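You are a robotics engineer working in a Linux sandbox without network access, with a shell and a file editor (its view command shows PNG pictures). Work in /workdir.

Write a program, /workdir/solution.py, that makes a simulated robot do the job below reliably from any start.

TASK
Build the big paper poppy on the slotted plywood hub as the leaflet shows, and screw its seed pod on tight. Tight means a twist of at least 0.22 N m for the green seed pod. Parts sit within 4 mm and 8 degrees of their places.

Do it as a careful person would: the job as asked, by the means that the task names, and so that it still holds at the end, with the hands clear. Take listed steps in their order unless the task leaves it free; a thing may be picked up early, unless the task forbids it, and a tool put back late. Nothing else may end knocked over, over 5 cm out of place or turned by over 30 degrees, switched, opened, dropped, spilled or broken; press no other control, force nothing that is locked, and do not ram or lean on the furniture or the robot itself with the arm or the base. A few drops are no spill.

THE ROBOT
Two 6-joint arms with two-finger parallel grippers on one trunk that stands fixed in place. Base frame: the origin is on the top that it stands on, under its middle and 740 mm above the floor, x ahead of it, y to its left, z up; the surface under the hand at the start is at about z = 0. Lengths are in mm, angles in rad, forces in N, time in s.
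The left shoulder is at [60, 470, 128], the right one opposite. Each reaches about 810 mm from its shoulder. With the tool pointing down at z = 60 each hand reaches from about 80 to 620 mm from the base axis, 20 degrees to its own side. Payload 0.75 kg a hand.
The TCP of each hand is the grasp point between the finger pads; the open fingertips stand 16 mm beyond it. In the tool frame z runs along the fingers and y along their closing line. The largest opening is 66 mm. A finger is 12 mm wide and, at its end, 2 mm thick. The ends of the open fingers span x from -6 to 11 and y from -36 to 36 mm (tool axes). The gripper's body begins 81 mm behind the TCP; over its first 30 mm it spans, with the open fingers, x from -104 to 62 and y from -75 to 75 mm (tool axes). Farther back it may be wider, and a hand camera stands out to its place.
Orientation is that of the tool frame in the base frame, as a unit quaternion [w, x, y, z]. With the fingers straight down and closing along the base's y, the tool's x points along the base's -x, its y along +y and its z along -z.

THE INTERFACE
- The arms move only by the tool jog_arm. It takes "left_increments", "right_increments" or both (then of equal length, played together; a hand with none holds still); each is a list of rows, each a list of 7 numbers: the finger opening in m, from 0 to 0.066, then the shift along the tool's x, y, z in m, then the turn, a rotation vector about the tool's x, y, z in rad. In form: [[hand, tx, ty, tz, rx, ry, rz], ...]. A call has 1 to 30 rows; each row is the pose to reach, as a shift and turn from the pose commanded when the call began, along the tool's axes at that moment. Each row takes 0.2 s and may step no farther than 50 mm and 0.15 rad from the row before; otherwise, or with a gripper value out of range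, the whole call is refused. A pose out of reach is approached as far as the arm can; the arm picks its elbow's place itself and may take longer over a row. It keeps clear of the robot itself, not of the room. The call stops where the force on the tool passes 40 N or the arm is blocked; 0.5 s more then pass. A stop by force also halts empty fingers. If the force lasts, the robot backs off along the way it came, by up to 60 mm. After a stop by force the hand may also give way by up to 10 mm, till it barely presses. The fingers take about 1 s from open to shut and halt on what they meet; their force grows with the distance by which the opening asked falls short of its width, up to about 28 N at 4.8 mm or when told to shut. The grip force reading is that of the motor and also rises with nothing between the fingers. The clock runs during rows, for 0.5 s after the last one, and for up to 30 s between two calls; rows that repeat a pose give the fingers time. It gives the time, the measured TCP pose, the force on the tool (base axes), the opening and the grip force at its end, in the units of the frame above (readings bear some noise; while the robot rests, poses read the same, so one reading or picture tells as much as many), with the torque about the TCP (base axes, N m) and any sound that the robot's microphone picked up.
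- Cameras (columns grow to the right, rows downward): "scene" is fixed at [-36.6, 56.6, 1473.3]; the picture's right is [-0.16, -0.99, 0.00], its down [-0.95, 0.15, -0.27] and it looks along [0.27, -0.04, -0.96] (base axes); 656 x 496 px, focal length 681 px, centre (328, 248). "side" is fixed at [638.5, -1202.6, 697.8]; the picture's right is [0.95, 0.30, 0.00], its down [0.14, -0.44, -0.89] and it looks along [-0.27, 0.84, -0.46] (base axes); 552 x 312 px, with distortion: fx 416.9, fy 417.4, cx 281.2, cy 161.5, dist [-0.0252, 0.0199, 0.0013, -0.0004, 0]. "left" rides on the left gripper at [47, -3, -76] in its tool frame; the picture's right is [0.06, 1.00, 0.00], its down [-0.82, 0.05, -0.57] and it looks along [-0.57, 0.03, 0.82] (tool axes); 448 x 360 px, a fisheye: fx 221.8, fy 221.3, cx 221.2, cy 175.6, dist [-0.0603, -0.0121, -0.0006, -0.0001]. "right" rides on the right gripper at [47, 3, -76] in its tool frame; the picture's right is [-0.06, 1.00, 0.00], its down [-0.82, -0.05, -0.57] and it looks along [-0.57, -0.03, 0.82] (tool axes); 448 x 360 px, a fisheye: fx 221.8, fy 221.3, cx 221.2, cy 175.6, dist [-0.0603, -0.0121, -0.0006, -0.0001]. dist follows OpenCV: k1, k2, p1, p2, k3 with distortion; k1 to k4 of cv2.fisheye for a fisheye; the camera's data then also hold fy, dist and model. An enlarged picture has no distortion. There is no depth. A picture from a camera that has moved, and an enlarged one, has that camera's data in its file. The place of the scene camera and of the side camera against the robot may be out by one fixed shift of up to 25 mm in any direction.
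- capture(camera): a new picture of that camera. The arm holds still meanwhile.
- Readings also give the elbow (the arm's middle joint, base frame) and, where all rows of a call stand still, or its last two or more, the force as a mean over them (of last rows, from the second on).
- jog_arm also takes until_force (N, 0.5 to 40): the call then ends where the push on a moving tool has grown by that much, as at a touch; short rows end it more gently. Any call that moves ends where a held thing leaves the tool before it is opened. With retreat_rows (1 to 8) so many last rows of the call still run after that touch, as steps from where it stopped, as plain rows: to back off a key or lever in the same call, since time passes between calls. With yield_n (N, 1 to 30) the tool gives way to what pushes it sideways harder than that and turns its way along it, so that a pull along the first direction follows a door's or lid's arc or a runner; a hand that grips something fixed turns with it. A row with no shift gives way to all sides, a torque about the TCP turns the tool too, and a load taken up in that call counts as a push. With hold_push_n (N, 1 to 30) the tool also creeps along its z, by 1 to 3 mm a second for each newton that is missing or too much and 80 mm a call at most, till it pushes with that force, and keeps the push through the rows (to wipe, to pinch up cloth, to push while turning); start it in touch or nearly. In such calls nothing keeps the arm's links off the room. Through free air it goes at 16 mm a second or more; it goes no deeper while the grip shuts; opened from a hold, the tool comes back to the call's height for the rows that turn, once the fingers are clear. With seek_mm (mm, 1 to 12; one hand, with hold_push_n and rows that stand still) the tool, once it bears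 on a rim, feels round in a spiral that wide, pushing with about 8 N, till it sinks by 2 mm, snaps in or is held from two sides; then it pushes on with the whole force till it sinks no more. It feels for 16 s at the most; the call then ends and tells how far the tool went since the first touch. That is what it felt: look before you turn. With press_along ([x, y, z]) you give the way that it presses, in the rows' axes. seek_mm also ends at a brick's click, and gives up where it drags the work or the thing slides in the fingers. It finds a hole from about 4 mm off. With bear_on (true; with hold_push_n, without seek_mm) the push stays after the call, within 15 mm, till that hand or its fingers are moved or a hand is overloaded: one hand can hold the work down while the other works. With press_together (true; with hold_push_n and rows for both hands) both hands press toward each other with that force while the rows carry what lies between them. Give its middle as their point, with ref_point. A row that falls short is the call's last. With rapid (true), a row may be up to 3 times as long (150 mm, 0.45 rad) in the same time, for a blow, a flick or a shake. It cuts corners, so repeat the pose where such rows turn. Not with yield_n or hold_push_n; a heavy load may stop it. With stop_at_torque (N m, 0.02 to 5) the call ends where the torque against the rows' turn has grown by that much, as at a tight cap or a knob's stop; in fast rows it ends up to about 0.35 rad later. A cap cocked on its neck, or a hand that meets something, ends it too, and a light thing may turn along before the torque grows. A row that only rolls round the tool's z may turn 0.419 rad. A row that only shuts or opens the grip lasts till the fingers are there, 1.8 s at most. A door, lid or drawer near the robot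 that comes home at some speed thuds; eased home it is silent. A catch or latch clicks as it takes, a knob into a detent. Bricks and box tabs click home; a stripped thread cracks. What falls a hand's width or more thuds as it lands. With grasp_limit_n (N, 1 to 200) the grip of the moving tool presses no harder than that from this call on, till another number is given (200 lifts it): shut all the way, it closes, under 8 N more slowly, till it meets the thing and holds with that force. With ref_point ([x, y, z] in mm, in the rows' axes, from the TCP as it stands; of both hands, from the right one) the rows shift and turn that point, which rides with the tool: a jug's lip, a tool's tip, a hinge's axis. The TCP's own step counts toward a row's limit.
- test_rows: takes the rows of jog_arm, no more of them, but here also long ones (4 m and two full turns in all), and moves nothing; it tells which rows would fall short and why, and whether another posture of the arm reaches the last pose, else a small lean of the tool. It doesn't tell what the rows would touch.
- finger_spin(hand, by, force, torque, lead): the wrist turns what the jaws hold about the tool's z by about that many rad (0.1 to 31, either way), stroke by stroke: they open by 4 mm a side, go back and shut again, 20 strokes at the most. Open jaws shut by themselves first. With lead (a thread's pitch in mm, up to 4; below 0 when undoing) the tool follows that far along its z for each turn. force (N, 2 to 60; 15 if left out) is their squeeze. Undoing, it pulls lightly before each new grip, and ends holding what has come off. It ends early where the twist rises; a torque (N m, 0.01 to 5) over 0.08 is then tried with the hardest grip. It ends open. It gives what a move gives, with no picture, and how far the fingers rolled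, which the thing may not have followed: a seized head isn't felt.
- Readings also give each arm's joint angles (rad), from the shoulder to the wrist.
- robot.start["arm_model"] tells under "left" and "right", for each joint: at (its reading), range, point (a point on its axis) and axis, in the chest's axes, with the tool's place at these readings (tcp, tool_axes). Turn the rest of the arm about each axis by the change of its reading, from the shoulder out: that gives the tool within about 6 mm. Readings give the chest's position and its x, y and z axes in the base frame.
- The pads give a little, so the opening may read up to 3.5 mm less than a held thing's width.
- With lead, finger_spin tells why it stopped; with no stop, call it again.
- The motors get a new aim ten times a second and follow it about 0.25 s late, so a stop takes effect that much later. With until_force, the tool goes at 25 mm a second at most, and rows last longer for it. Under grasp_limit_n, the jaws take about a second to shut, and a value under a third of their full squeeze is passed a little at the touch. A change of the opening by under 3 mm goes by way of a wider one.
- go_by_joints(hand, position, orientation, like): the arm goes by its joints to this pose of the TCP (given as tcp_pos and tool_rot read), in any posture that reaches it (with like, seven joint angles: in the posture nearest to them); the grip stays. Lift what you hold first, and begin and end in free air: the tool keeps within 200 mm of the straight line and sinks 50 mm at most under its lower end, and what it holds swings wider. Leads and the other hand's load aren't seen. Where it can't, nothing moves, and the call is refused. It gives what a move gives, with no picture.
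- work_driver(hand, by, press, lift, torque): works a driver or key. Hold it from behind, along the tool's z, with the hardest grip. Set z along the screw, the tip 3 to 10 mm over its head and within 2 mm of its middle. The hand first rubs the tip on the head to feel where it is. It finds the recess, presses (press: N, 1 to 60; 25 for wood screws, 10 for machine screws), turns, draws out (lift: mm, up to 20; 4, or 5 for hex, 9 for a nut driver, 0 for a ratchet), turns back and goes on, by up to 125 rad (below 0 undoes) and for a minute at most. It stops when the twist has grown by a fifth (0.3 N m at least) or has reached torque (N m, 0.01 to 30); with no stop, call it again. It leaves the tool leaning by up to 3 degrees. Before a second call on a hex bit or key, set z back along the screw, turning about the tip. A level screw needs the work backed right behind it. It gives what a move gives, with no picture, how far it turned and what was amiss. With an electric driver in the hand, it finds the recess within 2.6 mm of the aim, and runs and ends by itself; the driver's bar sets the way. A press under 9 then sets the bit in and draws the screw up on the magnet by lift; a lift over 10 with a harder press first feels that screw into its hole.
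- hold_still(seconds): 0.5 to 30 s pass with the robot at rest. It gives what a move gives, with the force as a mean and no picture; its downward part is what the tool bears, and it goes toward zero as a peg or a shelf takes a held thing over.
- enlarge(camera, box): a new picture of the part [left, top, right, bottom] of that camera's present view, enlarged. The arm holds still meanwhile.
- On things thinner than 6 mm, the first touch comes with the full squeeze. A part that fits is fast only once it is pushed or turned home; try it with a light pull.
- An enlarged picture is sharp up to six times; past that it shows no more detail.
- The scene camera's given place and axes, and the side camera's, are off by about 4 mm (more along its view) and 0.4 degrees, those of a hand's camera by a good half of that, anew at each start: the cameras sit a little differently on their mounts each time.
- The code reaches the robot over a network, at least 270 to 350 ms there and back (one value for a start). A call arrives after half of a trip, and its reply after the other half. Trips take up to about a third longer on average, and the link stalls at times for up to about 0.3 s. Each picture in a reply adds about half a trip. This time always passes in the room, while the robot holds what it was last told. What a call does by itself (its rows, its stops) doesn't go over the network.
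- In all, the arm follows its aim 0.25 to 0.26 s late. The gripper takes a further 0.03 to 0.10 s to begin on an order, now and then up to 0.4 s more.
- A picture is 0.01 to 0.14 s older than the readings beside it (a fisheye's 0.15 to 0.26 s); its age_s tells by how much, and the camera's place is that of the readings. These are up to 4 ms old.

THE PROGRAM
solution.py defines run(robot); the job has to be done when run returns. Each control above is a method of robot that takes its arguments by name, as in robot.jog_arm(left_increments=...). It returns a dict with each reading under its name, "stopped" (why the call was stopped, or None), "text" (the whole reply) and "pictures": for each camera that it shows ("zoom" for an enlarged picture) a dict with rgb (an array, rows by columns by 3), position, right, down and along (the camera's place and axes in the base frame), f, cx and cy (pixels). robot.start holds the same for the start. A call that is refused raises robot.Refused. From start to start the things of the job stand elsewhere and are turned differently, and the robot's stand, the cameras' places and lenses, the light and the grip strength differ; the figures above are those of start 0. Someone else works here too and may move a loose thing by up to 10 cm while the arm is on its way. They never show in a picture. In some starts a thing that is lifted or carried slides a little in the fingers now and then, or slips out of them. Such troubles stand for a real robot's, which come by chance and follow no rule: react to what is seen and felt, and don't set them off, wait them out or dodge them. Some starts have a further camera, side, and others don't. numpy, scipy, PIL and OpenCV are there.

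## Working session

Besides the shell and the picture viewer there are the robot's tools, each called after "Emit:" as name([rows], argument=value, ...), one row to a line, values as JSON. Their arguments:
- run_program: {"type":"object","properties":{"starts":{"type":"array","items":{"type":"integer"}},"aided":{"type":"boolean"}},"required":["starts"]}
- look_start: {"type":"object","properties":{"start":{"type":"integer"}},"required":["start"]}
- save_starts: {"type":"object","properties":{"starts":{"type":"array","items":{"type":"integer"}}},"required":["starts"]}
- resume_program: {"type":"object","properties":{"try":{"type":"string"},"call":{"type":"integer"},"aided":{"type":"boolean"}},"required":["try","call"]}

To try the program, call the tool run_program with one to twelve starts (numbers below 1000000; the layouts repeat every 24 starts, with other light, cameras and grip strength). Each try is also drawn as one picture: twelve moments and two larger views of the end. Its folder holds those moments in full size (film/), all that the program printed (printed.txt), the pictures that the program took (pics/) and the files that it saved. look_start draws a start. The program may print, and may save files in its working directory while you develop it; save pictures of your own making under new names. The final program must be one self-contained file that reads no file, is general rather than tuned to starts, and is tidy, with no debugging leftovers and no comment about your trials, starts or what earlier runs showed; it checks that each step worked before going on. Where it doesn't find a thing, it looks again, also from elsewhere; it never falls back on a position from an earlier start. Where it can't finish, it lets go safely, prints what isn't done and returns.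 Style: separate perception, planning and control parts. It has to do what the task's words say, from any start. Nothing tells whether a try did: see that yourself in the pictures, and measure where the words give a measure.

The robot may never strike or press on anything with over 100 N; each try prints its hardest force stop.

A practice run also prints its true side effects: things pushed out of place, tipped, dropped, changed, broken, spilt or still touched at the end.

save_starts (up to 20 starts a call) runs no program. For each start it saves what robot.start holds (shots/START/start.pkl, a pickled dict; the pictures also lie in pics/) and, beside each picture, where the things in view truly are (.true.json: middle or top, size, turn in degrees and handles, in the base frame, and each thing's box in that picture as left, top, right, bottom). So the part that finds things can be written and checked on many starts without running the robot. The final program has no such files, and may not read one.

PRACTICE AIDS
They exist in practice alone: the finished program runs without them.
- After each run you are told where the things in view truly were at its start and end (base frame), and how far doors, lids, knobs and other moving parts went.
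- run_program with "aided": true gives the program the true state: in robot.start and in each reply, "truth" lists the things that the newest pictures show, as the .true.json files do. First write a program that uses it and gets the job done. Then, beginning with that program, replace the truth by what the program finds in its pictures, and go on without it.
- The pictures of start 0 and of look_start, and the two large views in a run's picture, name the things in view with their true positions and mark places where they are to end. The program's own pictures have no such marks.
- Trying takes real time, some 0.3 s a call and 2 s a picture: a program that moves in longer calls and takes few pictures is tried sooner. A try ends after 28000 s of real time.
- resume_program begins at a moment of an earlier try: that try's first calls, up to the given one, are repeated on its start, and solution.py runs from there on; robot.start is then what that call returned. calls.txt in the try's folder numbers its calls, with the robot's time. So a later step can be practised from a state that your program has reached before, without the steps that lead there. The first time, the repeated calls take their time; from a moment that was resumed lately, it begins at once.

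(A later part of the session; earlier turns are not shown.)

```bash
cd /workdir/dev; cat src/20_vision.py src/26_rig.py
```

```text
# ======================================================================================
# Perception: pictures, outlines of the parts, finding them, and the rig's calibration
# ======================================================================================

def camera_pose(picture):
    left, _, right = np.linalg.svd(np.c_[picture["right"], picture["down"], picture["along"]])
    return frame(left @ right, picture["position"])


class View:
    """A picture together with the best estimate of its camera's pose."""

    def __init__(self, picture, pose, gains, angles=None):
        self.rgb = cv2.GaussianBlur(np.asarray(picture["rgb"], np.float32), (0, 0), 0.6) * gains
        self.size = np.array(self.rgb.shape[1::-1])
        self.focal = np.array([picture["f"], picture.get("fy", picture["f"])], float)
        self.centre = np.array([picture["cx"], picture["cy"]], float) - 0.5
        self.fisheye = np.array(picture["dist"], float) if picture.get("model") == "fisheye" else None
        self.pose, self.angles, self.glare = pose, angles, 248 * gains[0]
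        self.covered = np.zeros(self.rgb.shape[:2], np.uint8)

    def project(self, points):
        local = (np.asarray(points, float) - self.pose[:3, 3]) @ self.pose[:3, :3]
        if self.fisheye is None:
            return self.centre + self.focal * local[..., :2] / np.maximum(local[..., 2:], 1.0)
        radius = np.maximum(np.linalg.norm(local[..., :2], axis=-1, keepdims=True), 1e-9)
        angle = np.minimum(np.arctan2(radius, local[..., 2:]), 1.6)
        bent = angle * (1 + sum(k * angle ** (2 * n + 2) for n, k in enumerate(self.fisheye)))
        return self.centre + self.focal * local[..., :2] * bent / radius

    def scale(self, point):
        """Pixels per mm at a point."""
        return self.focal[0] / np.linalg.norm(point - self.pose[:3, 3])

    def colours(self, pixels, image=None):
        pixels = np.asarray(pixels, np.float32)
        return cv2.remap(self.rgb if image is None else image, pixels[..., 0], pixels[..., 1],
                         cv2.INTER_LINEAR, borderMode=cv2.BORDER_REPLICATE)

    def shows(self, pixels, covered=None):
        inside = ((pixels >= 2) & (pixels <= self.size - 3)).all(-1)
        at = np.clip(np.rint(pixels), 0, self.size - 1).astype(int)
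        return inside & ((self.covered if covered is None else covered)[at[..., 1], at[..., 0]] == 0)

    def paint(self, mask, points, convex=True, grow=0):
        """Fill the projected outline of some points into a mask."""
        pixels = np.clip(np.rint(self.project(points)), -8000, 8000).astype(np.int32)
        polygon = cv2.convexHull(pixels) if convex else pixels
        cv2.fillPoly(mask, [polygon], 1)
        if grow >= 1:
            cv2.polylines(mask, [polygon], True, 1, int(2 * grow) + 1)
        return mask

    def cover(self, points, convex=True, margin=1.0):
        """Note that something stands in the way here."""
        self.paint(self.covered, points, convex, margin * self.scale(np.mean(points, 0)))


# An outline is a set of marks on a part's edges. Each has a place, the edge's direction, a direction
# into the part, the feature that is higher inside than outside, and how exactly the shape is known.
Marks = namedtuple("Marks", "points along inward feature spread")
Fit = namedtuple("Fit", "pose share count firmness")
DARK, RED, WOOD, LIGHT, GREEN = range(5)


def features(rgb):
    red, green, blue = rgb[..., 0], rgb[..., 1], rgb[..., 2]
    return np.stack([-np.maximum(red, green), red - green, red - blue, (red + green + blue) / 3,
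                     1.5 * (green - np.maximum(red, blue))], -1)


def marks(points, along, inward, feature, spread, keep=slice(None)):
    count = len(points)
    whole = (points, np.broadcast_to(along, (count, 3)), np.broadcast_to(inward, (count, 3)),
             np.broadcast_to(feature, count), np.broadcast_to(spread, count))
    return Marks(*(column[keep] for column in whole))


def joined(parts):
    return Marks(*(np.concatenate(column) for column in zip(*parts)))


def placed(pose, mark):
    return mark._replace(points=carry(pose, mark.points), along=mark.along @ pose[:3, :3].T, inward=mark.inward @ pose[:3, :3].T)


def circle_marks(radius, height, feature, spread, count=48, hole=False, keep=None):
    points = circle(radius, height, count)
    outward = circle(1.0, 0.0, count)
    return marks(points, np.cross(UP, outward), outward if hole else -outward, feature, spread,
                 slice(None) if keep is None else keep(points, outward))


def inside_polygon(points, polygon):
    a, b = polygon[:, None], np.roll(polygon, 1, 0)[:, None]
    spans = (a[..., 1] > points[:, 1]) != (b[..., 1] > points[:, 1])
    crossing = a[..., 0] + (points[:, 1] - a[..., 1]) * (b[..., 0] - a[..., 0]) / (b[..., 1] - a[..., 1] + 1e-12)
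    return (spans & (points[:, 0] < crossing)).sum(0) % 2 == 1


def seen_from(eye, points):
    """Points as an eye sees them that looks at the frame's origin."""
    ahead = unit(-eye)
    right = unit(np.cross(ahead, (0.13, 0.99, 0.05) if abs(ahead[1]) < 0.8 else (0.99, 0.13, 0.05)))
    rays = points - eye
    return np.c_[rays @ right, rays @ np.cross(ahead, right)] / np.maximum(rays @ ahead, 1.0)[:, None]


def peg_marks(eye):
    """The silhouette of the peg, a box with rounded edges."""
    middle, half = np.array([0, 0, PEG_HEIGHT / 2]), np.r_[PEG_HALF, PEG_HEIGHT / 2] - PEG_BEVEL
    axes, parts = np.eye(3), []
    for run, one, two in ((0, 1, 2), (1, 0, 2), (2, 0, 1)):
        for first, second in ((1, 1), (1, -1), (-1, 1), (-1, -1)):
            foot = middle + first * half[one] * axes[one] + second * half[two] * axes[two]
            if (first * (eye - foot)[one] > 0) != (second * (eye - foot)[two] > 0):
                outward = unit(np.cross(axes[run], eye - foot))
                outward *= np.sign(outward @ (first * axes[one] + second * axes[two]))
                steps = np.linspace(-0.88, 0.88, int(half[run] * 1.2)) * half[run]
                parts.append(marks(foot + PEG_BEVEL * outward + np.outer(steps, axes[run]),
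                                   axes[run], -outward, DARK, 0.08))
    return joined(parts)


def petal_outline(kind):
    blade = BLADES[kind]
    along = np.r_[np.linspace(0.05, 0.19, 6), np.linspace(0.32, 0.97, 18)]
    edge, run = blade.side(along), unit(blade.side(along, 1))
    inward = unit((blade.spine(along) - edge) * (1.6, 1, 1.6))
    sides = [marks(edge * flip, run * flip, inward * flip, np.where(along < 0.25, DARK, RED), 0.45)
             for flip in ((1, 1, 1), (1, -1, 1))]
    across = np.linspace(0.03, 0.97, 24)
    rim = marks(blade.rim(across), unit(blade.rim(across, 1)), unit(blade.root - blade.rim(across)), RED, 2.0)
    paper = joined(sides + [rim])

    def outline(eye):
        peg = peg_marks(eye)
        corners = cv2.convexHull(seen_from(eye, PEG_CORNERS * (1.2, 1.15, 1)).astype(np.float32))[:, 0]
        clear_peg = ~inside_polygon(seen_from(eye, peg.points - peg.inward), seen_from(eye, blade.border))
        clear_paper = ~inside_polygon(seen_from(eye, paper.points), corners)
        return joined([marks(*peg, clear_peg), marks(*paper, clear_paper)])
    return outline


def slot_marks(slot):
    steps, parts = np.linspace(-0.8, 0.8, 7), []
    for run, across in ((0, 1), (1, 0)):
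        for sign in (1, -1):
            points = np.full((len(steps), 3), HUB_TOP - SLOT_FLOOR)
            points[:, run], points[:, across] = steps * SLOT_HALF[run], sign * SLOT_HALF[across]
            parts.append(marks(carry(slot, points), slot[:3, run], -sign * slot[:3, across], DARK, 0.06))
    return joined(parts)


def silhouette(eye, profile, feature, spread, count=72):
    """The outer edge of a round body, given by the radii at some heights."""
    rings = joined([circle_marks(radius, height, feature, spread, count) for radius, height in profile])
    return marks(*rings, cv2.convexHull(seen_from(eye, rings.points).astype(np.float32) * 1000, returnPoints=False)[:, 0])


def unhidden(eye, mark, fitted, own=None):
    """The marks, in the hub's frame, that neither the hub's post nor what is fitted to it stands in front of."""
    bodies = [(drum(BOSS_RADIUS, HUB_TOP, BOSS_TOP), True), (drum(STUD_RADIUS, BOSS_TOP, STUD_TOP, 12), True)] * (own not in ("ring", "pod", "post"))
    for place in set(fitted) - {own}:
        kind, pose = PLACES[place]
        if kind in BLADES and own not in ("ring", "pod", "post"):
            bodies += [(carry(pose, PEG_CORNERS.clip((-9, -9, HUB_TOP - SLOT_FLOOR), 99)), True)]
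            bodies += [(carry(pose, BLADES[kind].border * (1, 1.08, 1)), False)] * (kind == "small" or own not in SLOTS_FOR["small"])
        elif kind not in BLADES and own != "pod" and (kind, own) != ("ring", "post"):
            bodies += [(carry(pose, drum(RING_RADIUS + 2, 0, RING_TOP) if kind == "ring" else drum(POD_RADIUS, 0, POD_TOP)), True)]
    beside, hidden = seen_from(eye, mark.points - 0.7 * mark.inward), np.zeros(len(mark.points), bool)
    for points, convex in bodies:
        polygon = seen_from(eye, points)
        hidden |= inside_polygon(beside, cv2.convexHull(polygon.astype(np.float32))[:, 0] if convex else polygon)
    return marks(*mark, ~hidden)


def flower_outline(fitted):
    """The hub's slots and rim, and the pegs that stand in it."""
    slots = joined([slot_marks(slot) for slot in SLOTS])

    def outline(eye):
        def faces_eye(points, outward):
            return ((eye - points) * outward).sum(1) > 0
        rim = [circle_marks(HUB_RADIUS, HUB_TOP, WOOD, 0.25, 90, keep=lambda *ring: ~faces_eye(*ring)),
               circle_marks(HUB_RADIUS, 0.2, WOOD, 0.4, 90, keep=faces_eye)]
        parts = [unhidden(eye, joined([slots] + rim), fitted)]
        for slot in set(fitted) & set(range(8)):
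            petal = fitted_outline(slot, fitted)(carry(inverse(SLOTS[slot]), eye))
            peg = marks(*petal._replace(spread=petal.spread + 0.35), np.abs(petal.points[:, :2]).max(1) < PEG_HALF[1] + 0.1)
            parts.append(placed(SLOTS[slot], peg))
        return joined(parts)
    return outline


def fitted_outline(place, fitted):
    """What shows of a part in its place on the flower, in the part's own frame."""
    kind, pose = PLACES[place]

    def outline(eye):
        mark = OUTLINES[kind](eye)
        if kind in BLADES:
            mark = marks(*mark, mark.points[:, 2] > HUB_TOP - SLOT_FLOOR + 1)
        return placed(inverse(pose), unhidden(carry(pose, eye), placed(pose, mark), fitted, place))
    return outline


def ring_outline(eye):
    def near_side(points, outward):
        return (unit((eye - points) * (1, 1, 0)) * outward).sum(1) * np.linalg.norm(eye[:2]) > 0.2 * eye[2]
    return joined([circle_marks(RING_HOLE, RING_TOP, LIGHT, 0.1, 32, hole=True),
                   circle_marks(RING_CORE, RING_TOP, LIGHT, 0.15, 64),
                   circle_marks(RING_RADIUS, 0.0, DARK, 0.2, 90, keep=near_side)])


def pod_outline(eye):
    return silhouette(eye, POD_PROFILE, GREEN, 0.25)


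def fingertip_outline(opening):
    front, back, outer, inner = np.array([(8.4, 0, 16), (-1.9, 0, 16), (12.0, 10, -4), (-8.7, 1.8, -4)]) + (0, opening / 2, 0)
    parts = [marks((first + np.outer(np.linspace(0.12, 0.9, count), last - first)) * flip,
                   unit(last - first) * flip, np.multiply(inward, flip), DARK, 0.15)
             for first, last, count, inward in ((front, outer, 12, (-1, 0, -0.3)), (front, back, 4, (0, 1, -0.3)),
                                                (back, inner, 12, (0, 1, 0)))
             for flip in ((1, 1, 1), (1, -1, 1))]
    return lambda eye: joined(parts)


OUTLINES = {"large": petal_outline("large"), "small": petal_outline("small"), "ring": ring_outline, "pod": pod_outline}


def edges_near(view, pose, outline, reach):
    """Look along each mark's normal, up to reach mm either way, for the edge that belongs to it.

    Gives, for the marks in view, the edge's offset and the mark's spread in pixels, whether an edge
    was found at all, and how the offset changes with a nudge of the pose.
    """
    every = outline(carry(inverse(pose), view.pose[:3, 3]))
    mark = marks(*every, view.shows(view.project(carry(pose, every.points))))
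    if len(mark.points) < 8:
        return None
    places = carry(pose, mark.points)
    pixels = view.project(places)
    slopes = np.stack([view.project(places + 0.1 * pose[:3, axis]) - pixels for axis in range(3)], -1) * 10
    along = unit(np.einsum("nij,nj->ni", slopes, mark.along))
    normal = along[:, ::-1] * (1, -1)
    normal *= np.where(np.einsum("ni,nij,nj->n", normal, slopes, mark.inward) > 0, -1, 1)[:, None]
    pull = np.einsum("ni,nij->nj", normal, slopes)
    scale = np.linalg.norm(pull, axis=1)
    spread = np.hypot(0.3, mark.spread * scale)
    step = np.maximum(np.maximum(reach * scale, 2.2 * spread), 3.0) / 12
    width = np.maximum(step, 0.8)
    offsets = np.arange(-12, 13) * step[:, None]
    drop = 0
    for aside in (-1.0, 0.0, 1.0):
        line = (pixels + aside * width[:, None] * along)[:, None] + offsets[..., None] * normal[:, None]
        gap = (width[:, None] * normal)[:, None]
        change = features(view.colours(line - gap)) - features(view.colours(line + gap))
        drop = drop + np.take_along_axis(change, mark.feature[:, None, None], 2)[..., 0] / 3
    best = (drop * np.exp(-0.5 * (np.arange(-12, 13) / 11) ** 2))[:, 1:-1].argmax(1) + 1
    rows = np.arange(len(best))
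    before, peak, after = drop[rows, best - 1], drop[rows, best], drop[rows, best + 1]
    fine = np.clip(0.5 * (after - before) / np.maximum(2 * peak - before - after, 1e-3), -1, 1)
    found = peak > np.where(mark.feature == LIGHT, 3.0, 7.0)
    return (best - 12 + fine) * step, spread, found, np.c_[np.cross(mark.points, pull), pull], scale


def align(view, outline, pose, doubt, reaches, anchor=None):
    """Pull an outline onto a picture's edges.

    doubt gives how far the true pose may lie from anchor: three turns and three shifts in the part's
    own axes, or the matrix that weighs them.
    """
    anchor = pose if anchor is None else anchor
    prior = np.diag(1 / np.square(doubt)) if np.ndim(doubt) == 1 else doubt
    for reach in reaches:
        edges = edges_near(view, pose, outline, reach)
        if edges is None:
            return Fit(pose, 0.0, 0, prior)
        offset, spread, found, rates, scale = edges
        loose = np.hypot(spread, max(reach - reaches[-1], 0) * scale / 3)
        drift, step = difference(anchor, pose), np.zeros(6)
        for softness in (3.0, 2.0, 1.5, 1.5):
            weight = found / (1 + ((offset - rates @ step) / (softness * loose)) ** 2) ** 2 / loose ** 2
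            firmness = rates.T @ (rates * weight[:, None]) + prior
            step = np.linalg.solve(firmness, rates.T @ (weight * offset) - prior @ drift)
        pose = pose @ nudge(step)
    agrees = found & (np.abs(offset - rates @ step) < 2.2 * spread)
    return Fit(pose, float(agrees.mean()), int(agrees.sum()), firmness)


class Rig:
    """What the readings leave out: each joint's zero error and each camera's error on its mount."""

    JOINT_DOUBT = np.array([1.5, 1.0, 1.0, 3.0, 2.0, 4.0]) * DEG
    MOUNT_DOUBT = np.array([0.25 * DEG] * 3 + [2.2, 2.2, 4.0])
    SIGHT_DOUBT = np.array([0.15 * DEG] * 3 + [0.4] * 3)

    def __init__(self, start):
        chest = np.array(start["chest position"], float)
        self.arms = {side: Kinematics(start["arm_model"][side], chest) for side in SIDES}
        self.mounts = {side: inverse(self.arms[side].forward(read_angles(start, side))) @ camera_pose(start["pictures"][side])
                       for side in SIDES}
        self.joint_errors = {side: np.zeros(6) for side in SIDES}
        self.mount_errors = {side: np.zeros(6) for side in SIDES}
        self.scene_shift = np.zeros(3)
        self.gains = {camera: white_balance(picture) for camera, picture in start["pictures"].items()}
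        self.sightings, self.fingertips = [], {}
        for side in SIDES:
            self.sight_fingertips(side, start["pictures"][side], start[side + "_opening"])

    def sight_fingertips(self, side, picture, opening):
        """Find a camera's error on its mount from where the fingertips are in its picture."""
        view = View(picture, self.mounts[side], self.gains[side])
        fit = align(view, fingertip_outline(opening), np.eye(4), [0.2 * DEG] * 3 + [4, 3, 5], (8, 6, 4, 3, 2, 1, 0.5, 0.5))
        if fit.share > 0.8:
            self.fingertips[side] = inverse(view.pose) @ fit.pose
            self.mount_errors[side] = difference(self.mounts[side], inverse(self.fingertips[side]))

    def tool(self, side, angles):
        """Where the tool truly is when the joints read these angles."""
        return self.arms[side].forward(angles + self.joint_errors[side])

    def angles_for(self, side, pose):
        """What the joints read when the tool is truly at this pose."""
        return self.arms[side].backward(pose) - self.joint_errors[side]

    def mount(self, side):
        return self.mounts[side] @ nudge(self.mount_errors[side])

    def view(self, camera, picture):
        if camera not in SIDES:
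            return View(picture, shift(*self.scene_shift) @ camera_pose(picture), self.gains[camera])
        angles = self.arms[camera].backward(camera_pose(picture) @ inverse(self.mounts[camera]))
        return View(picture, self.tool(camera, angles) @ self.mount(camera), self.gains[camera], angles)

    def add_sighting(self, side, view, fit):
        doubt = np.sqrt(4 * np.diag(np.linalg.inv(fit.firmness)) + self.SIGHT_DOUBT ** 2)
        self.sightings.append((side, view.angles, inverse(view.pose) @ fit.pose, doubt))

    def calibrate(self, hub):
        """Fit the errors so that all sightings show one hub that lies flat on the table.

        Gives its pose, and the worst misfit as a multiple of what is to be expected.
        """
        def adopt(values):
            for side, block_of_values in zip(SIDES, values[:24].reshape(2, 12)):
                self.joint_errors[side] = block_of_values[:6] * self.JOINT_DOUBT
                self.mount_errors[side] = block_of_values[6:] * self.MOUNT_DOUBT
            return frame(rot_z(heading(hub) + values[26] * DEG), (*(hub[:2, 3] + values[24:26]), 0))

        def misfit(values):
            pose = adopt(values)
            return np.concatenate([values[:24], values[24:] / 50] + [
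                difference(pose, self.tool(side, angles) @ self.mount(side) @ seen) / doubt
                for side, angles, seen, doubt in self.sightings] + [
                carry(self.mount(side) @ seen, (PAD_X, 0, FINGER_TIP)) / 0.7 - np.divide((PAD_X, 0, FINGER_TIP), 0.7)
                for side, seen in self.fingertips.items()])
        result = least_squares(misfit, np.zeros(27), loss="soft_l1", f_scale=2.5, max_nfev=30)
        return adopt(result.x), np.abs(result.fun).max()


def read_angles(reply, side):
    """The six joint angles of an arm; the left one mirrors the right one."""
    angles = np.delete(np.array(reply[side + "_joint angles"], float), 2)
    return angles * (-1, 1, 1, -1, 1, -1) if side == "left" else angles
```

```bash
cd /workdir/dev; cat src/28_world.py src/29_sight.py src/24_search.py
```

```text
class World:
    """What is known of the table: where things are and how far the flower has got."""

    LOW, HIGH, PITCH = np.array([-120.0, -800.0]), np.array([780.0, 800.0]), 2.0

    def __init__(self):
        self.hub, self.fitted, self.loose = None, set(), []
        self.leaflet, self.boards, self.ground = None, [], None

    def open_places(self, kind=None):
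        return [place for place, (belongs, _) in PLACES.items() if place not in self.fitted and kind in (None, belongs)]

    def missing(self):
        """The kinds of the things that are still to be found."""
        wanted = Counter(PLACES[place][0] for place in self.open_places()) - Counter(part.kind for part in self.loose)
        return ["hub"] * (self.hub is None) + list(wanted.elements())

    def map_fixtures(self, view):
        """Find the table top, the leaflet and the boards in a view of the whole table."""
        chart = Chart(view, self.LOW, self.HIGH, 0.0, self.PITCH)
        self.ground = cv2.morphologyEx((chart.material == TABLE).astype(np.uint8), cv2.MORPH_OPEN, np.ones((3, 3))) > 0
        coarse = Chart(view, self.LOW, self.HIGH, 0.0, 2 * self.PITCH)
        leaflet = search_leaflet(coarse)
        self.leaflet = leaflet.pose if leaflet.score > 0.3 else None
        self.boards = search_boards(self.table_only(coarse))

    def table_only(self, chart):
        """The chart without the leaflet's drawings and without what lies beyond the table's edges."""
        corners = self.LOW + self.PITCH * cv2.convexHull(cv2.findNonZero(self.ground.astype(np.uint8)))[:, 0]
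        table = [Patch(np.c_[corners, np.zeros(len(corners))], "table", True)]
        chart = chart.without(~chart.region(table, np.eye(4), 5))
        return chart if self.leaflet is None else chart.less([Patch(leaflet_face(), "card", True)], self.leaflet, 8)

    def unexplained(self, chart, save=None):
        """The chart without the leaflet and without all known parts save one."""
        chart = self.table_only(chart)
        for part in [self.hub] * (self.hub is not None) + self.loose:
            if part is not save:
                chart = chart.less(self.figure(part), part.pose)
        return chart

    def figure(self, part):
        return flower_figure(self.fitted) if part.kind == "hub" else FIGURES[part.kind]

    def off_boards(self, chart):
        """The chart without the boards' wood, which looks like the hub's."""
        for board in self.boards:
            chart = chart.without(chart.region(board_figure(board.half), board.pose, 5) & np.isin(chart.material, (PALE, BROWN)))
        return chart

    def review(self, view):
        """Forget what a view belies, and look in it for what is missing."""
        chart = self.table_only(Chart(view, self.LOW, self.HIGH, 10.0, self.PITCH))
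        for part in [self.hub] * (self.hub is not None) + self.loose:
            match = chart.match(self.figure(part), part.pose, 16)
            if match.clash > 0.22:
                self.forget(part)
            elif match.score > 0.5 and distance(match.pose, part.pose) > 12:
                part.pose = match.pose
        if self.hub is None:
            match = search_flower(self.off_boards(self.unexplained(chart)), self.fitted, (330, 0), 420)
            self.hub = Part("hub", match.pose) if match.score > 0.35 else None
        if set(BLADES) & set(self.missing()):
            for kind, match in search_petals(self.unexplained(chart)):
                if kind in self.missing():
                    self.loose.append(Part(kind, self.supported(kind, match.pose)))
        for kind in {"ring", "pod"} & set(self.missing()):
            match = search_round(self.unexplained(chart), kind, (330, 0), 700)
            if match.score > 0.5:
                self.loose.append(Part(kind, match.pose))
        for part in [self.hub] * (self.hub is not None) + self.loose:
            self.ground |= chart.region(self.figure(part), part.pose, 12)
        self.ground |= chart.material == TABLE

    def forget(self, part):
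        if part is self.hub:
            self.hub = None
        elif part in self.loose:
            self.loose.remove(part)

    def supported(self, kind, pose):
        """A petal's pose as seen from afar, made upright in a socket and lying anywhere else."""
        for board in self.boards:
            for socket in board.sockets():
                if np.linalg.norm((socket - pose[:3, 3])[:2]) < 22 and abs(wrap(heading(pose) - heading(board.pose), np.pi / 2)) < 0.15:
                    return frame(rot_z(heading(pose)) @ rot_y(SOCKET_PITCH), socket)
        lying = BLADES[kind].lying(heading(pose))
        return shift(*(carry(pose, BLADES[kind].middle) - carry(lying, BLADES[kind].middle))[:2]) @ lying


LEVEL = 0.002  # how far a thing that lies flat may seem to be tilted, in rad


def refine(view, outline, pose, doubt, reach):
    """Fit an outline that is already within reach mm of its edges."""
    reaches = [step for step in (8, 6, 4, 3, 2, 1.4, 1, 0.7, 0.5) if step <= reach] + [0.5]
    return align(view, outline, pose, doubt, reaches)


def fit_petal(view, kind, guesses, doubt):
    """A petal's full pose from rough ones: first by its colours alone, then by its edges."""
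    flat = plain(view)
    rough = max((align(flat, OUTLINES[kind], guess, doubt, (14, 11, 8, 6, 4, 3, 2, 2)) for guess in guesses), key=lambda fit: fit.count)
    return refine(view, OUTLINES[kind], rough.pose, np.multiply(doubt, 0.5), 2)


def sight_flower(view, world, reach, doubt):
    """The hub's pose, within reach mm of where it is thought to be, or None."""
    pose, figure = world.hub.pose, flower_figure(world.fitted)
    if reach > 6:
        chart = world.off_boards(world.unexplained(Chart.around(view, pose[:3, 3], reach + 190, HUB_TOP), world.hub))
        match = chart.search(figure, [pose @ turn for turn in headings((0, 0, 0), 24, 6)], reach, (-3, -1.5, 0, 1.5, 3))
        pose, reach = match.pose, 4
    fit = refine(view, flower_outline(world.fitted), pose, doubt, reach)
    return fit if fit.share > 0.6 and fit.count > 25 else None


def sight_loose(view, world, part):
    """A loose part's pose in a close view of the place where it is thought to be, or None."""
    chart = world.unexplained(Chart.around(view, part.pose[:3, 3], 230), part)
    if part.kind in BLADES:
        middle = BLADES[part.kind].middle
        found = [match.pose for kind, match in search_petals(chart) if kind == part.kind]
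        if not found:
            return None
        pose = min(found, key=lambda pose: np.linalg.norm(carry(pose, middle) - carry(part.pose, middle)))
        guesses = [chart.match(FIGURES[part.kind], part.pose, 40).pose, pose]
        guesses += [pose @ shift(*middle) @ frame(rot_x(roll * DEG)) @ shift(*-middle) for roll in (-14, 14)]
        fit = fit_petal(view, part.kind, guesses, (0.3, 0.3, 0.2, 15, 15, 15))
    else:
        match = search_round(chart, part.kind, part.pose[:3, 3], 130)
        fit = refine(view, OUTLINES[part.kind], match.pose, (LEVEL, LEVEL, LEVEL, 5, 5, 5), 4) if match.score > 0.45 else None
    return fit if fit and fit.share > 0.55 else None


def sight_held(view, kind, grip, roughly):
    """The pose, in the tool's axes, of the part between the fingers, or None."""
    if kind not in BLADES:
        fit = refine(view, OUTLINES[kind], view.tool @ grip, (0.02, 0.02, LEVEL, 3, 3, 2), 4 if roughly else 2)
    elif roughly:
        swings = [view.tool @ shift(PAD_X, 0, 10) @ frame(rot_y(swing * DEG)) @ shift(-PAD_X, 0, -10) @ grip for swing in (0, -12, 12)]
        fit = fit_petal(view, kind, swings, (0.08, 0.2, 0.06, 5, 4, 5))
    else:
        fit = refine(view, OUTLINES[kind], view.tool @ grip, (0.01, 0.015, 0.01, 1, 1, 1), 1.4)
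    return inverse(view.tool) @ fit.pose if fit.share > 0.55 and fit.count > 15 else None


def cover_part(view, kind, pose):
    for patch in FIGURES[kind]:
        view.cover(carry(pose, patch.points), patch.convex, 1.0 if patch.convex else 3.0)


def arm_hulls(kinematics, angles):
    """Convex clouds that take in an arm's foot, links and hand."""
    shoulder, elbow, wrist = kinematics.joints_at(angles)
    ball = np.r_[drum(42, -35, 35, 8), circle(55, 0, 8)]
    hand = carry(kinematics.forward(angles), np.concatenate([block(*box) for box in HAND_BOXES] + [finger_hull(WIDE_OPEN, 1), finger_hull(WIDE_OPEN, -1)]))
    return [drum(ARM_FOOT, 0, 20) + shoulder * (1, 1, 0), np.r_[ball + shoulder, ball + elbow], np.r_[ball + elbow, ball + wrist], hand]


# What a pixel shows ...
UNKNOWN, TABLE, PALE, CRIMSON, SCARLET, ORANGE, BLACK, LIME, BROWN = range(9)
# ... and how well that agrees with each shade that a part's figure is drawn in.
AGREEMENT = {name: np.array(row, np.float32) for name, row in {
    "large": (0, -1.5, -1.5, 1.0, 1.0, -0.3, 0, 0, 0),
    "small": (0, -1.5, -1.0, -0.3, 1.0, 1.0, 0, 0, 0),
    "black": (0, -1.5, -1.5, -0.2, -0.2, -0.5, 1.0, -1.0, 0),
    "wood": (0, -1.5, 1.0, 0, 0, 0, 0, 0, 0),
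    "slot": (0, -3.0, -4.0, 0, 0, 0, 4.0, 0, 4.0),
    "anthers": (0, -1.0, 0, -1.0, -1.0, -0.5, 0.2, 0.5, 1.0),
    "green": (0, -0.7, -0.3, -1.0, -1.0, -1.0, -0.3, 1.0, 0),
    "card": (0, -1.5, 0, 0, 0, 0, 0, 0, 0),
    "table": (0, 1.0, -0.5, 0, 0, 0, 0, 0, 0),
    "clear": (0, 1.0, 0.6, 0, 0, 0, -0.7, 0, 0),
    "halo": (0, 0.3, 0, -0.2, -0.2, -0.2, -0.2, -0.2, 0)}.items()}
SHADES = list(AGREEMENT)
TABLE_COLOUR = np.array([130.0, 168.0, 160.0])
PLAIN_COLOURS = np.float32([TABLE_COLOUR] * 3 + [(200, 40, 30)] * 3 + [(40, 40, 40), (150, 200, 90), TABLE_COLOUR])

Patch = namedtuple("Patch", "points shade convex")
Match = namedtuple("Match", "score pose clash")


def hue_saturation_value(rgb):
    hue, saturation, value = cv2.split(cv2.cvtColor(np.ascontiguousarray(rgb, np.float32) / 255, cv2.COLOR_RGB2HSV))
    return (hue + 60) % 360 - 60, saturation, value


def white_balance(picture):
    """The gains that give the table top its usual colour in a camera's pictures."""
    hue, saturation, value = hue_saturation_value(picture["rgb"])
    table = (hue > 125) & (hue < 215) & (saturation > 0.12) & (value > 0.2)
    return (TABLE_COLOUR / np.median(picture["rgb"][table], 0) if table.sum() > 200 else np.ones(3)).astype(np.float32)


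def classify(rgb, glare, spot=0):
    """The material at each pixel; warm patches up to spot pixels wide that are darker than all round are brown."""
    hue, saturation, value = hue_saturation_value(rgb)
    paper = (hue > -25) & (value > 0.3) & (((hue < 24) & (saturation > 0.45))
                                           | ((hue < 45) & (saturation > 0.5) & (rgb[..., 0] > glare)))
    warm = (hue > 20) & (hue < 66) & (saturation > 0.27)
    sunken = value < 0.8 * cv2.morphologyEx(value, cv2.MORPH_CLOSE, np.ones((spot, spot), np.uint8)) if spot else False
    rules = ((TABLE, (hue > 125) & (hue < 215) & (saturation > 0.11) & (value > 0.23)),
             (BROWN, warm & sunken & (value > 0.2)),
             (CRIMSON, paper & (hue < 5.5)), (SCARLET, paper & (hue < 9)), (ORANGE, paper),
             (LIME, (hue >= 66) & (hue <= 125) & (saturation > 0.15) & (value > 0.3)),
             (BROWN, warm & (value > 0.26) & (value < 0.5)),
             (BLACK, value < 0.41))
    return np.select([mask for _, mask in rules], [material for material, _ in rules], PALE).astype(np.uint8)


def plain(view):
    """The view in flat colours, without shadows or grain for an outline to catch on."""
    flat = copy.copy(view)
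    flat.rgb = cv2.GaussianBlur(PLAIN_COLOURS[classify(view.rgb, view.glare)], (0, 0), 1.0)
    return flat


def petal_figure(kind):
    blade = BLADES[kind]
    return [Patch(blade.border, "black", False), Patch(blade.coloured, kind, False), Patch(PEG_CORNERS, "black", True)]


FIGURES = {"large": petal_figure("large"), "small": petal_figure("small"),
           "ring": [Patch(drum(RING_RADIUS, 0, 8), "anthers", True), Patch(circle(RING_CORE, RING_TOP), "black", True)],
           "pod": [Patch(np.concatenate([circle(*ring) for ring in POD_PROFILE]), "green", True)]}


def flower_figure(fitted):
    """The hub with what has been fitted to it."""
    figure = [Patch(drum(HUB_RADIUS, 0, HUB_TOP, 36), "wood", True)]
    figure += [Patch(carry(slot, rectangle(*SLOT_HALF, HUB_TOP - SLOT_FLOOR)), "slot", True) for slot in SLOTS]
    figure += [Patch(drum(BOSS_RADIUS, HUB_TOP, BOSS_TOP), "wood", True)]
    return figure + [patch._replace(points=carry(pose, patch.points))
                     for place, (kind, pose) in PLACES.items() if place in fitted for patch in FIGURES[kind]]


def leaflet_face(top=LEAFLET_HEIGHT, half=LEAFLET_HALF):
    return np.array([(z * np.tan(LEAFLET_LEAN), y, z) for y, z in ((half, 0), (half, top), (-half, top), (-half, 0))])


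class Chart:
    """A view redrawn as a map of the materials on a level plane; rows run along y and columns along x."""

    def __init__(self, view, low, high, height=10.0, pitch=2.0):
        self.eye, self.low, self.height, self.pitch = view.pose[:3, 3], np.array(low, float), height, pitch
        x, y = np.meshgrid(np.arange(low[0], high[0], pitch), np.arange(low[1], high[1], pitch))
        pixels = view.project(np.dstack([x, y, np.full_like(x, height, dtype=float)]))
        steep = np.hypot(x - self.eye[0], y - self.eye[1]) < 2 * (self.eye[2] - height)
        self.material = classify(view.colours(pixels), view.glare, int(28 / pitch)) * (view.shows(pixels) & steep)

    @classmethod
    def around(cls, view, point, radius, height=10.0):
        return cls(view, point[:2] - radius, point[:2] + radius, height)

    def cells(self, points):
        """Where points in space appear on the chart."""
        rays = points - self.eye
        reach = (self.height - self.eye[2]) / np.minimum(rays[:, 2:], -20.0)
        return (self.eye[:2] + reach * rays[:, :2] - self.low) / self.pitch

    def point(self, cell, height):
        """The point at some height that appears in a cell."""
        ray = np.r_[self.low + np.multiply(cell, self.pitch), self.height] - self.eye
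        return self.eye + ray * (height - self.eye[2]) / ray[2]

    def polygons(self, figure, pose):
        for patch in figure:
            corners = np.rint(self.cells(carry(pose, patch.points)) * 8).astype(np.int32)
            yield cv2.convexHull(corners)[:, 0] if patch.convex else corners

    def region(self, figure, pose, margin):
        mask = np.zeros_like(self.material)
        for polygon in self.polygons(figure, pose):
            cv2.fillPoly(mask, [polygon], 1, shift=3)
            cv2.polylines(mask, [polygon], True, 1, int(2 * margin / self.pitch), shift=3)
        return mask > 0

    def without(self, mask):
        """The chart with a region that is accounted for taken off."""
        rest = copy.copy(self)
        rest.material = self.material * ~mask
        return rest

    def less(self, figure, pose, margin=5.0):
        return self.without(self.region(figure, pose, margin))

    def match(self, figure, pose, reach):
        """Shift a figure by up to reach mm to where it agrees best; a score of 1 is full agreement."""
        polygons = list(self.polygons(figure, pose))
        halo, play = int(8 / self.pitch), int(reach / self.pitch)
        corner = np.concatenate(polygons).min(0) // 8 - halo
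        size = np.concatenate(polygons).max(0) // 8 + halo + 2 - corner
        drawing = np.full(size[::-1], 255, np.uint8)
        for polygon, patch in zip(polygons, figure):
            cv2.fillPoly(drawing, [(polygon - 8 * corner).astype(np.int32)], SHADES.index(patch.shade), shift=3)
        near = cv2.erode(drawing, cv2.getStructuringElement(cv2.MORPH_ELLIPSE, (2 * halo + 1,) * 2)) < 255
        drawing[near & (drawing == 255)] = SHADES.index("halo")
        window = cv2.warpAffine(self.material, np.c_[np.eye(2), play - corner], tuple(map(int, size + 2 * play)),
                                flags=cv2.INTER_NEAREST, borderValue=UNKNOWN)
        layers = [(AGREEMENT[SHADES[k]], (drawing == k).astype(np.float32)) for k in np.unique(drawing)[:-1]]
        full = sum(weights.max() * mask.sum() for weights, mask in layers)
        scores = sum(cv2.matchTemplate(weights[window], mask, cv2.TM_CCORR) for weights, mask in layers)
        ramp = np.abs(np.arange(-play, play + 1)) * 1e-6 * full
        _, top, _, (column, row) = cv2.minMaxLoc(scores - ramp - ramp[:, None])
        under = window[row:row + size[1], column:column + size[0]]
        clash = -sum((np.minimum(weights, 0)[under] * mask).sum() for weights, mask in layers)
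        nearness = (self.eye[2] - carry(pose, figure[0].points)[:, 2].mean()) / (self.eye[2] - self.height)
        return Match(top / full, shift(*(np.array([column, row]) - play) * self.pitch * nearness) @ pose, clash / full)

    def search(self, figure, poses, reach, turns=(0,)):
        """The best match among some poses, refined by small turns about the figure's middle."""
        best = max((self.match(figure, pose, reach) for pose in poses), key=lambda match: match.score)
        middle = shift(*carry(best.pose, figure[0].points.mean(0)))
        return max((self.match(figure, middle @ frame(rot_z(turn * DEG)) @ inverse(middle) @ best.pose, min(reach, 20 + reach / 10))
                    for turn in turns), key=lambda match: match.score)


def headings(point, span, step):
    return [frame(rot_z(yaw * DEG), point) for yaw in np.arange(-span / 2, span / 2, step)]


def search_leaflet(chart):
    front = rectangle(40, LEAFLET_HALF + 50) + (-40, 0, 0)
    figure = [Patch(np.r_[front, leaflet_face(120, LEAFLET_HALF + 50)], "table", True), Patch(leaflet_face(160), "card", True)]
    return chart.search(figure, headings((550, 0, 0), 60, 5), 300, range(-3, 4))


def board_figure(half):
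    return [Patch(rectangle(*half, BOARD_TOP), "wood", True)]


def search_boards(chart):
    """Both boards; either size is tried first, since petals may hide which is which."""
    tries = []
    for halves in (BOARD_HALVES, BOARD_HALVES[::-1]):
        rest, matches = chart, {}
        for half in halves:
            figure = [Patch(rectangle(half[0] + 15, half[1] + 15), "table", True)] + board_figure(half)
            matches[half] = rest.search(figure, headings((300, 0, 0), 180, 10), 600, range(-6, 7, 2))
            rest = rest.less(board_figure(half), matches[half].pose)
        tries.append(matches)
    best = max(tries, key=lambda matches: sum(match.score for match in matches.values()))
    return [Board(match.pose, half) for half, match in best.items() if match.score > 0.25]


def search_round(chart, kind, point, reach):
    """The ring or the pod."""
    surround = Patch(circle((RING_RADIUS if kind == "ring" else POD_RADIUS) + 10, 8), "clear", True)
    return chart.search([surround] + FIGURES[kind], [shift(*point[:2])], reach)


def search_flower(chart, fitted, point, reach):
    alike = all((slot in fitted) == ((slot + 2) % 8 in fitted) for slot in range(8))
    return chart.search(flower_figure(fitted), headings((*point[:2], 0), 90 if alike else 360, 7.5), reach, (-4, -2, 0, 2, 4))


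def search_petals(chart):
    """The kinds and matches of all petals on a chart, the plainest first."""
    found, tried = [], np.zeros_like(chart.material)
    for _ in range(16):
        paper = np.isin(chart.material, (CRIMSON, SCARLET, ORANGE)) & (tried == 0)
        _, depth, _, cell = cv2.minMaxLoc(cv2.distanceTransform(paper.astype(np.uint8), cv2.DIST_L2, 3))
        if depth * chart.pitch < 10:
            break
        matches = {}
        for kind, blade in BLADES.items():
            poses = [pose for yaw in np.arange(0, 360, 15) * DEG
                     for pose in (blade.lying(yaw), frame(rot_z(yaw) @ rot_y(SOCKET_PITCH), (0, 0, BOARD_TOP)))]
            middles = [carry(pose, blade.middle) for pose in poses]
            poses = [shift(*(chart.point(cell, middle[2]) - middle)) @ pose for pose, middle in zip(poses, middles)]
            matches[kind] = chart.search(FIGURES[kind], poses, 44, (-9, -6, -3, 0, 3, 6, 9))
        kind = max(matches, key=lambda kind: matches[kind].score * np.ptp(BLADES[kind].border[:, 1]))
        if matches[kind].score > 0.3:
            found.append((kind, matches[kind]))
            chart = chart.less(FIGURES[kind], matches[kind].pose)
        cv2.circle(tried, cell, int(depth), 1, -1)
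    return sorted(found, key=lambda item: -item[1].score)
```

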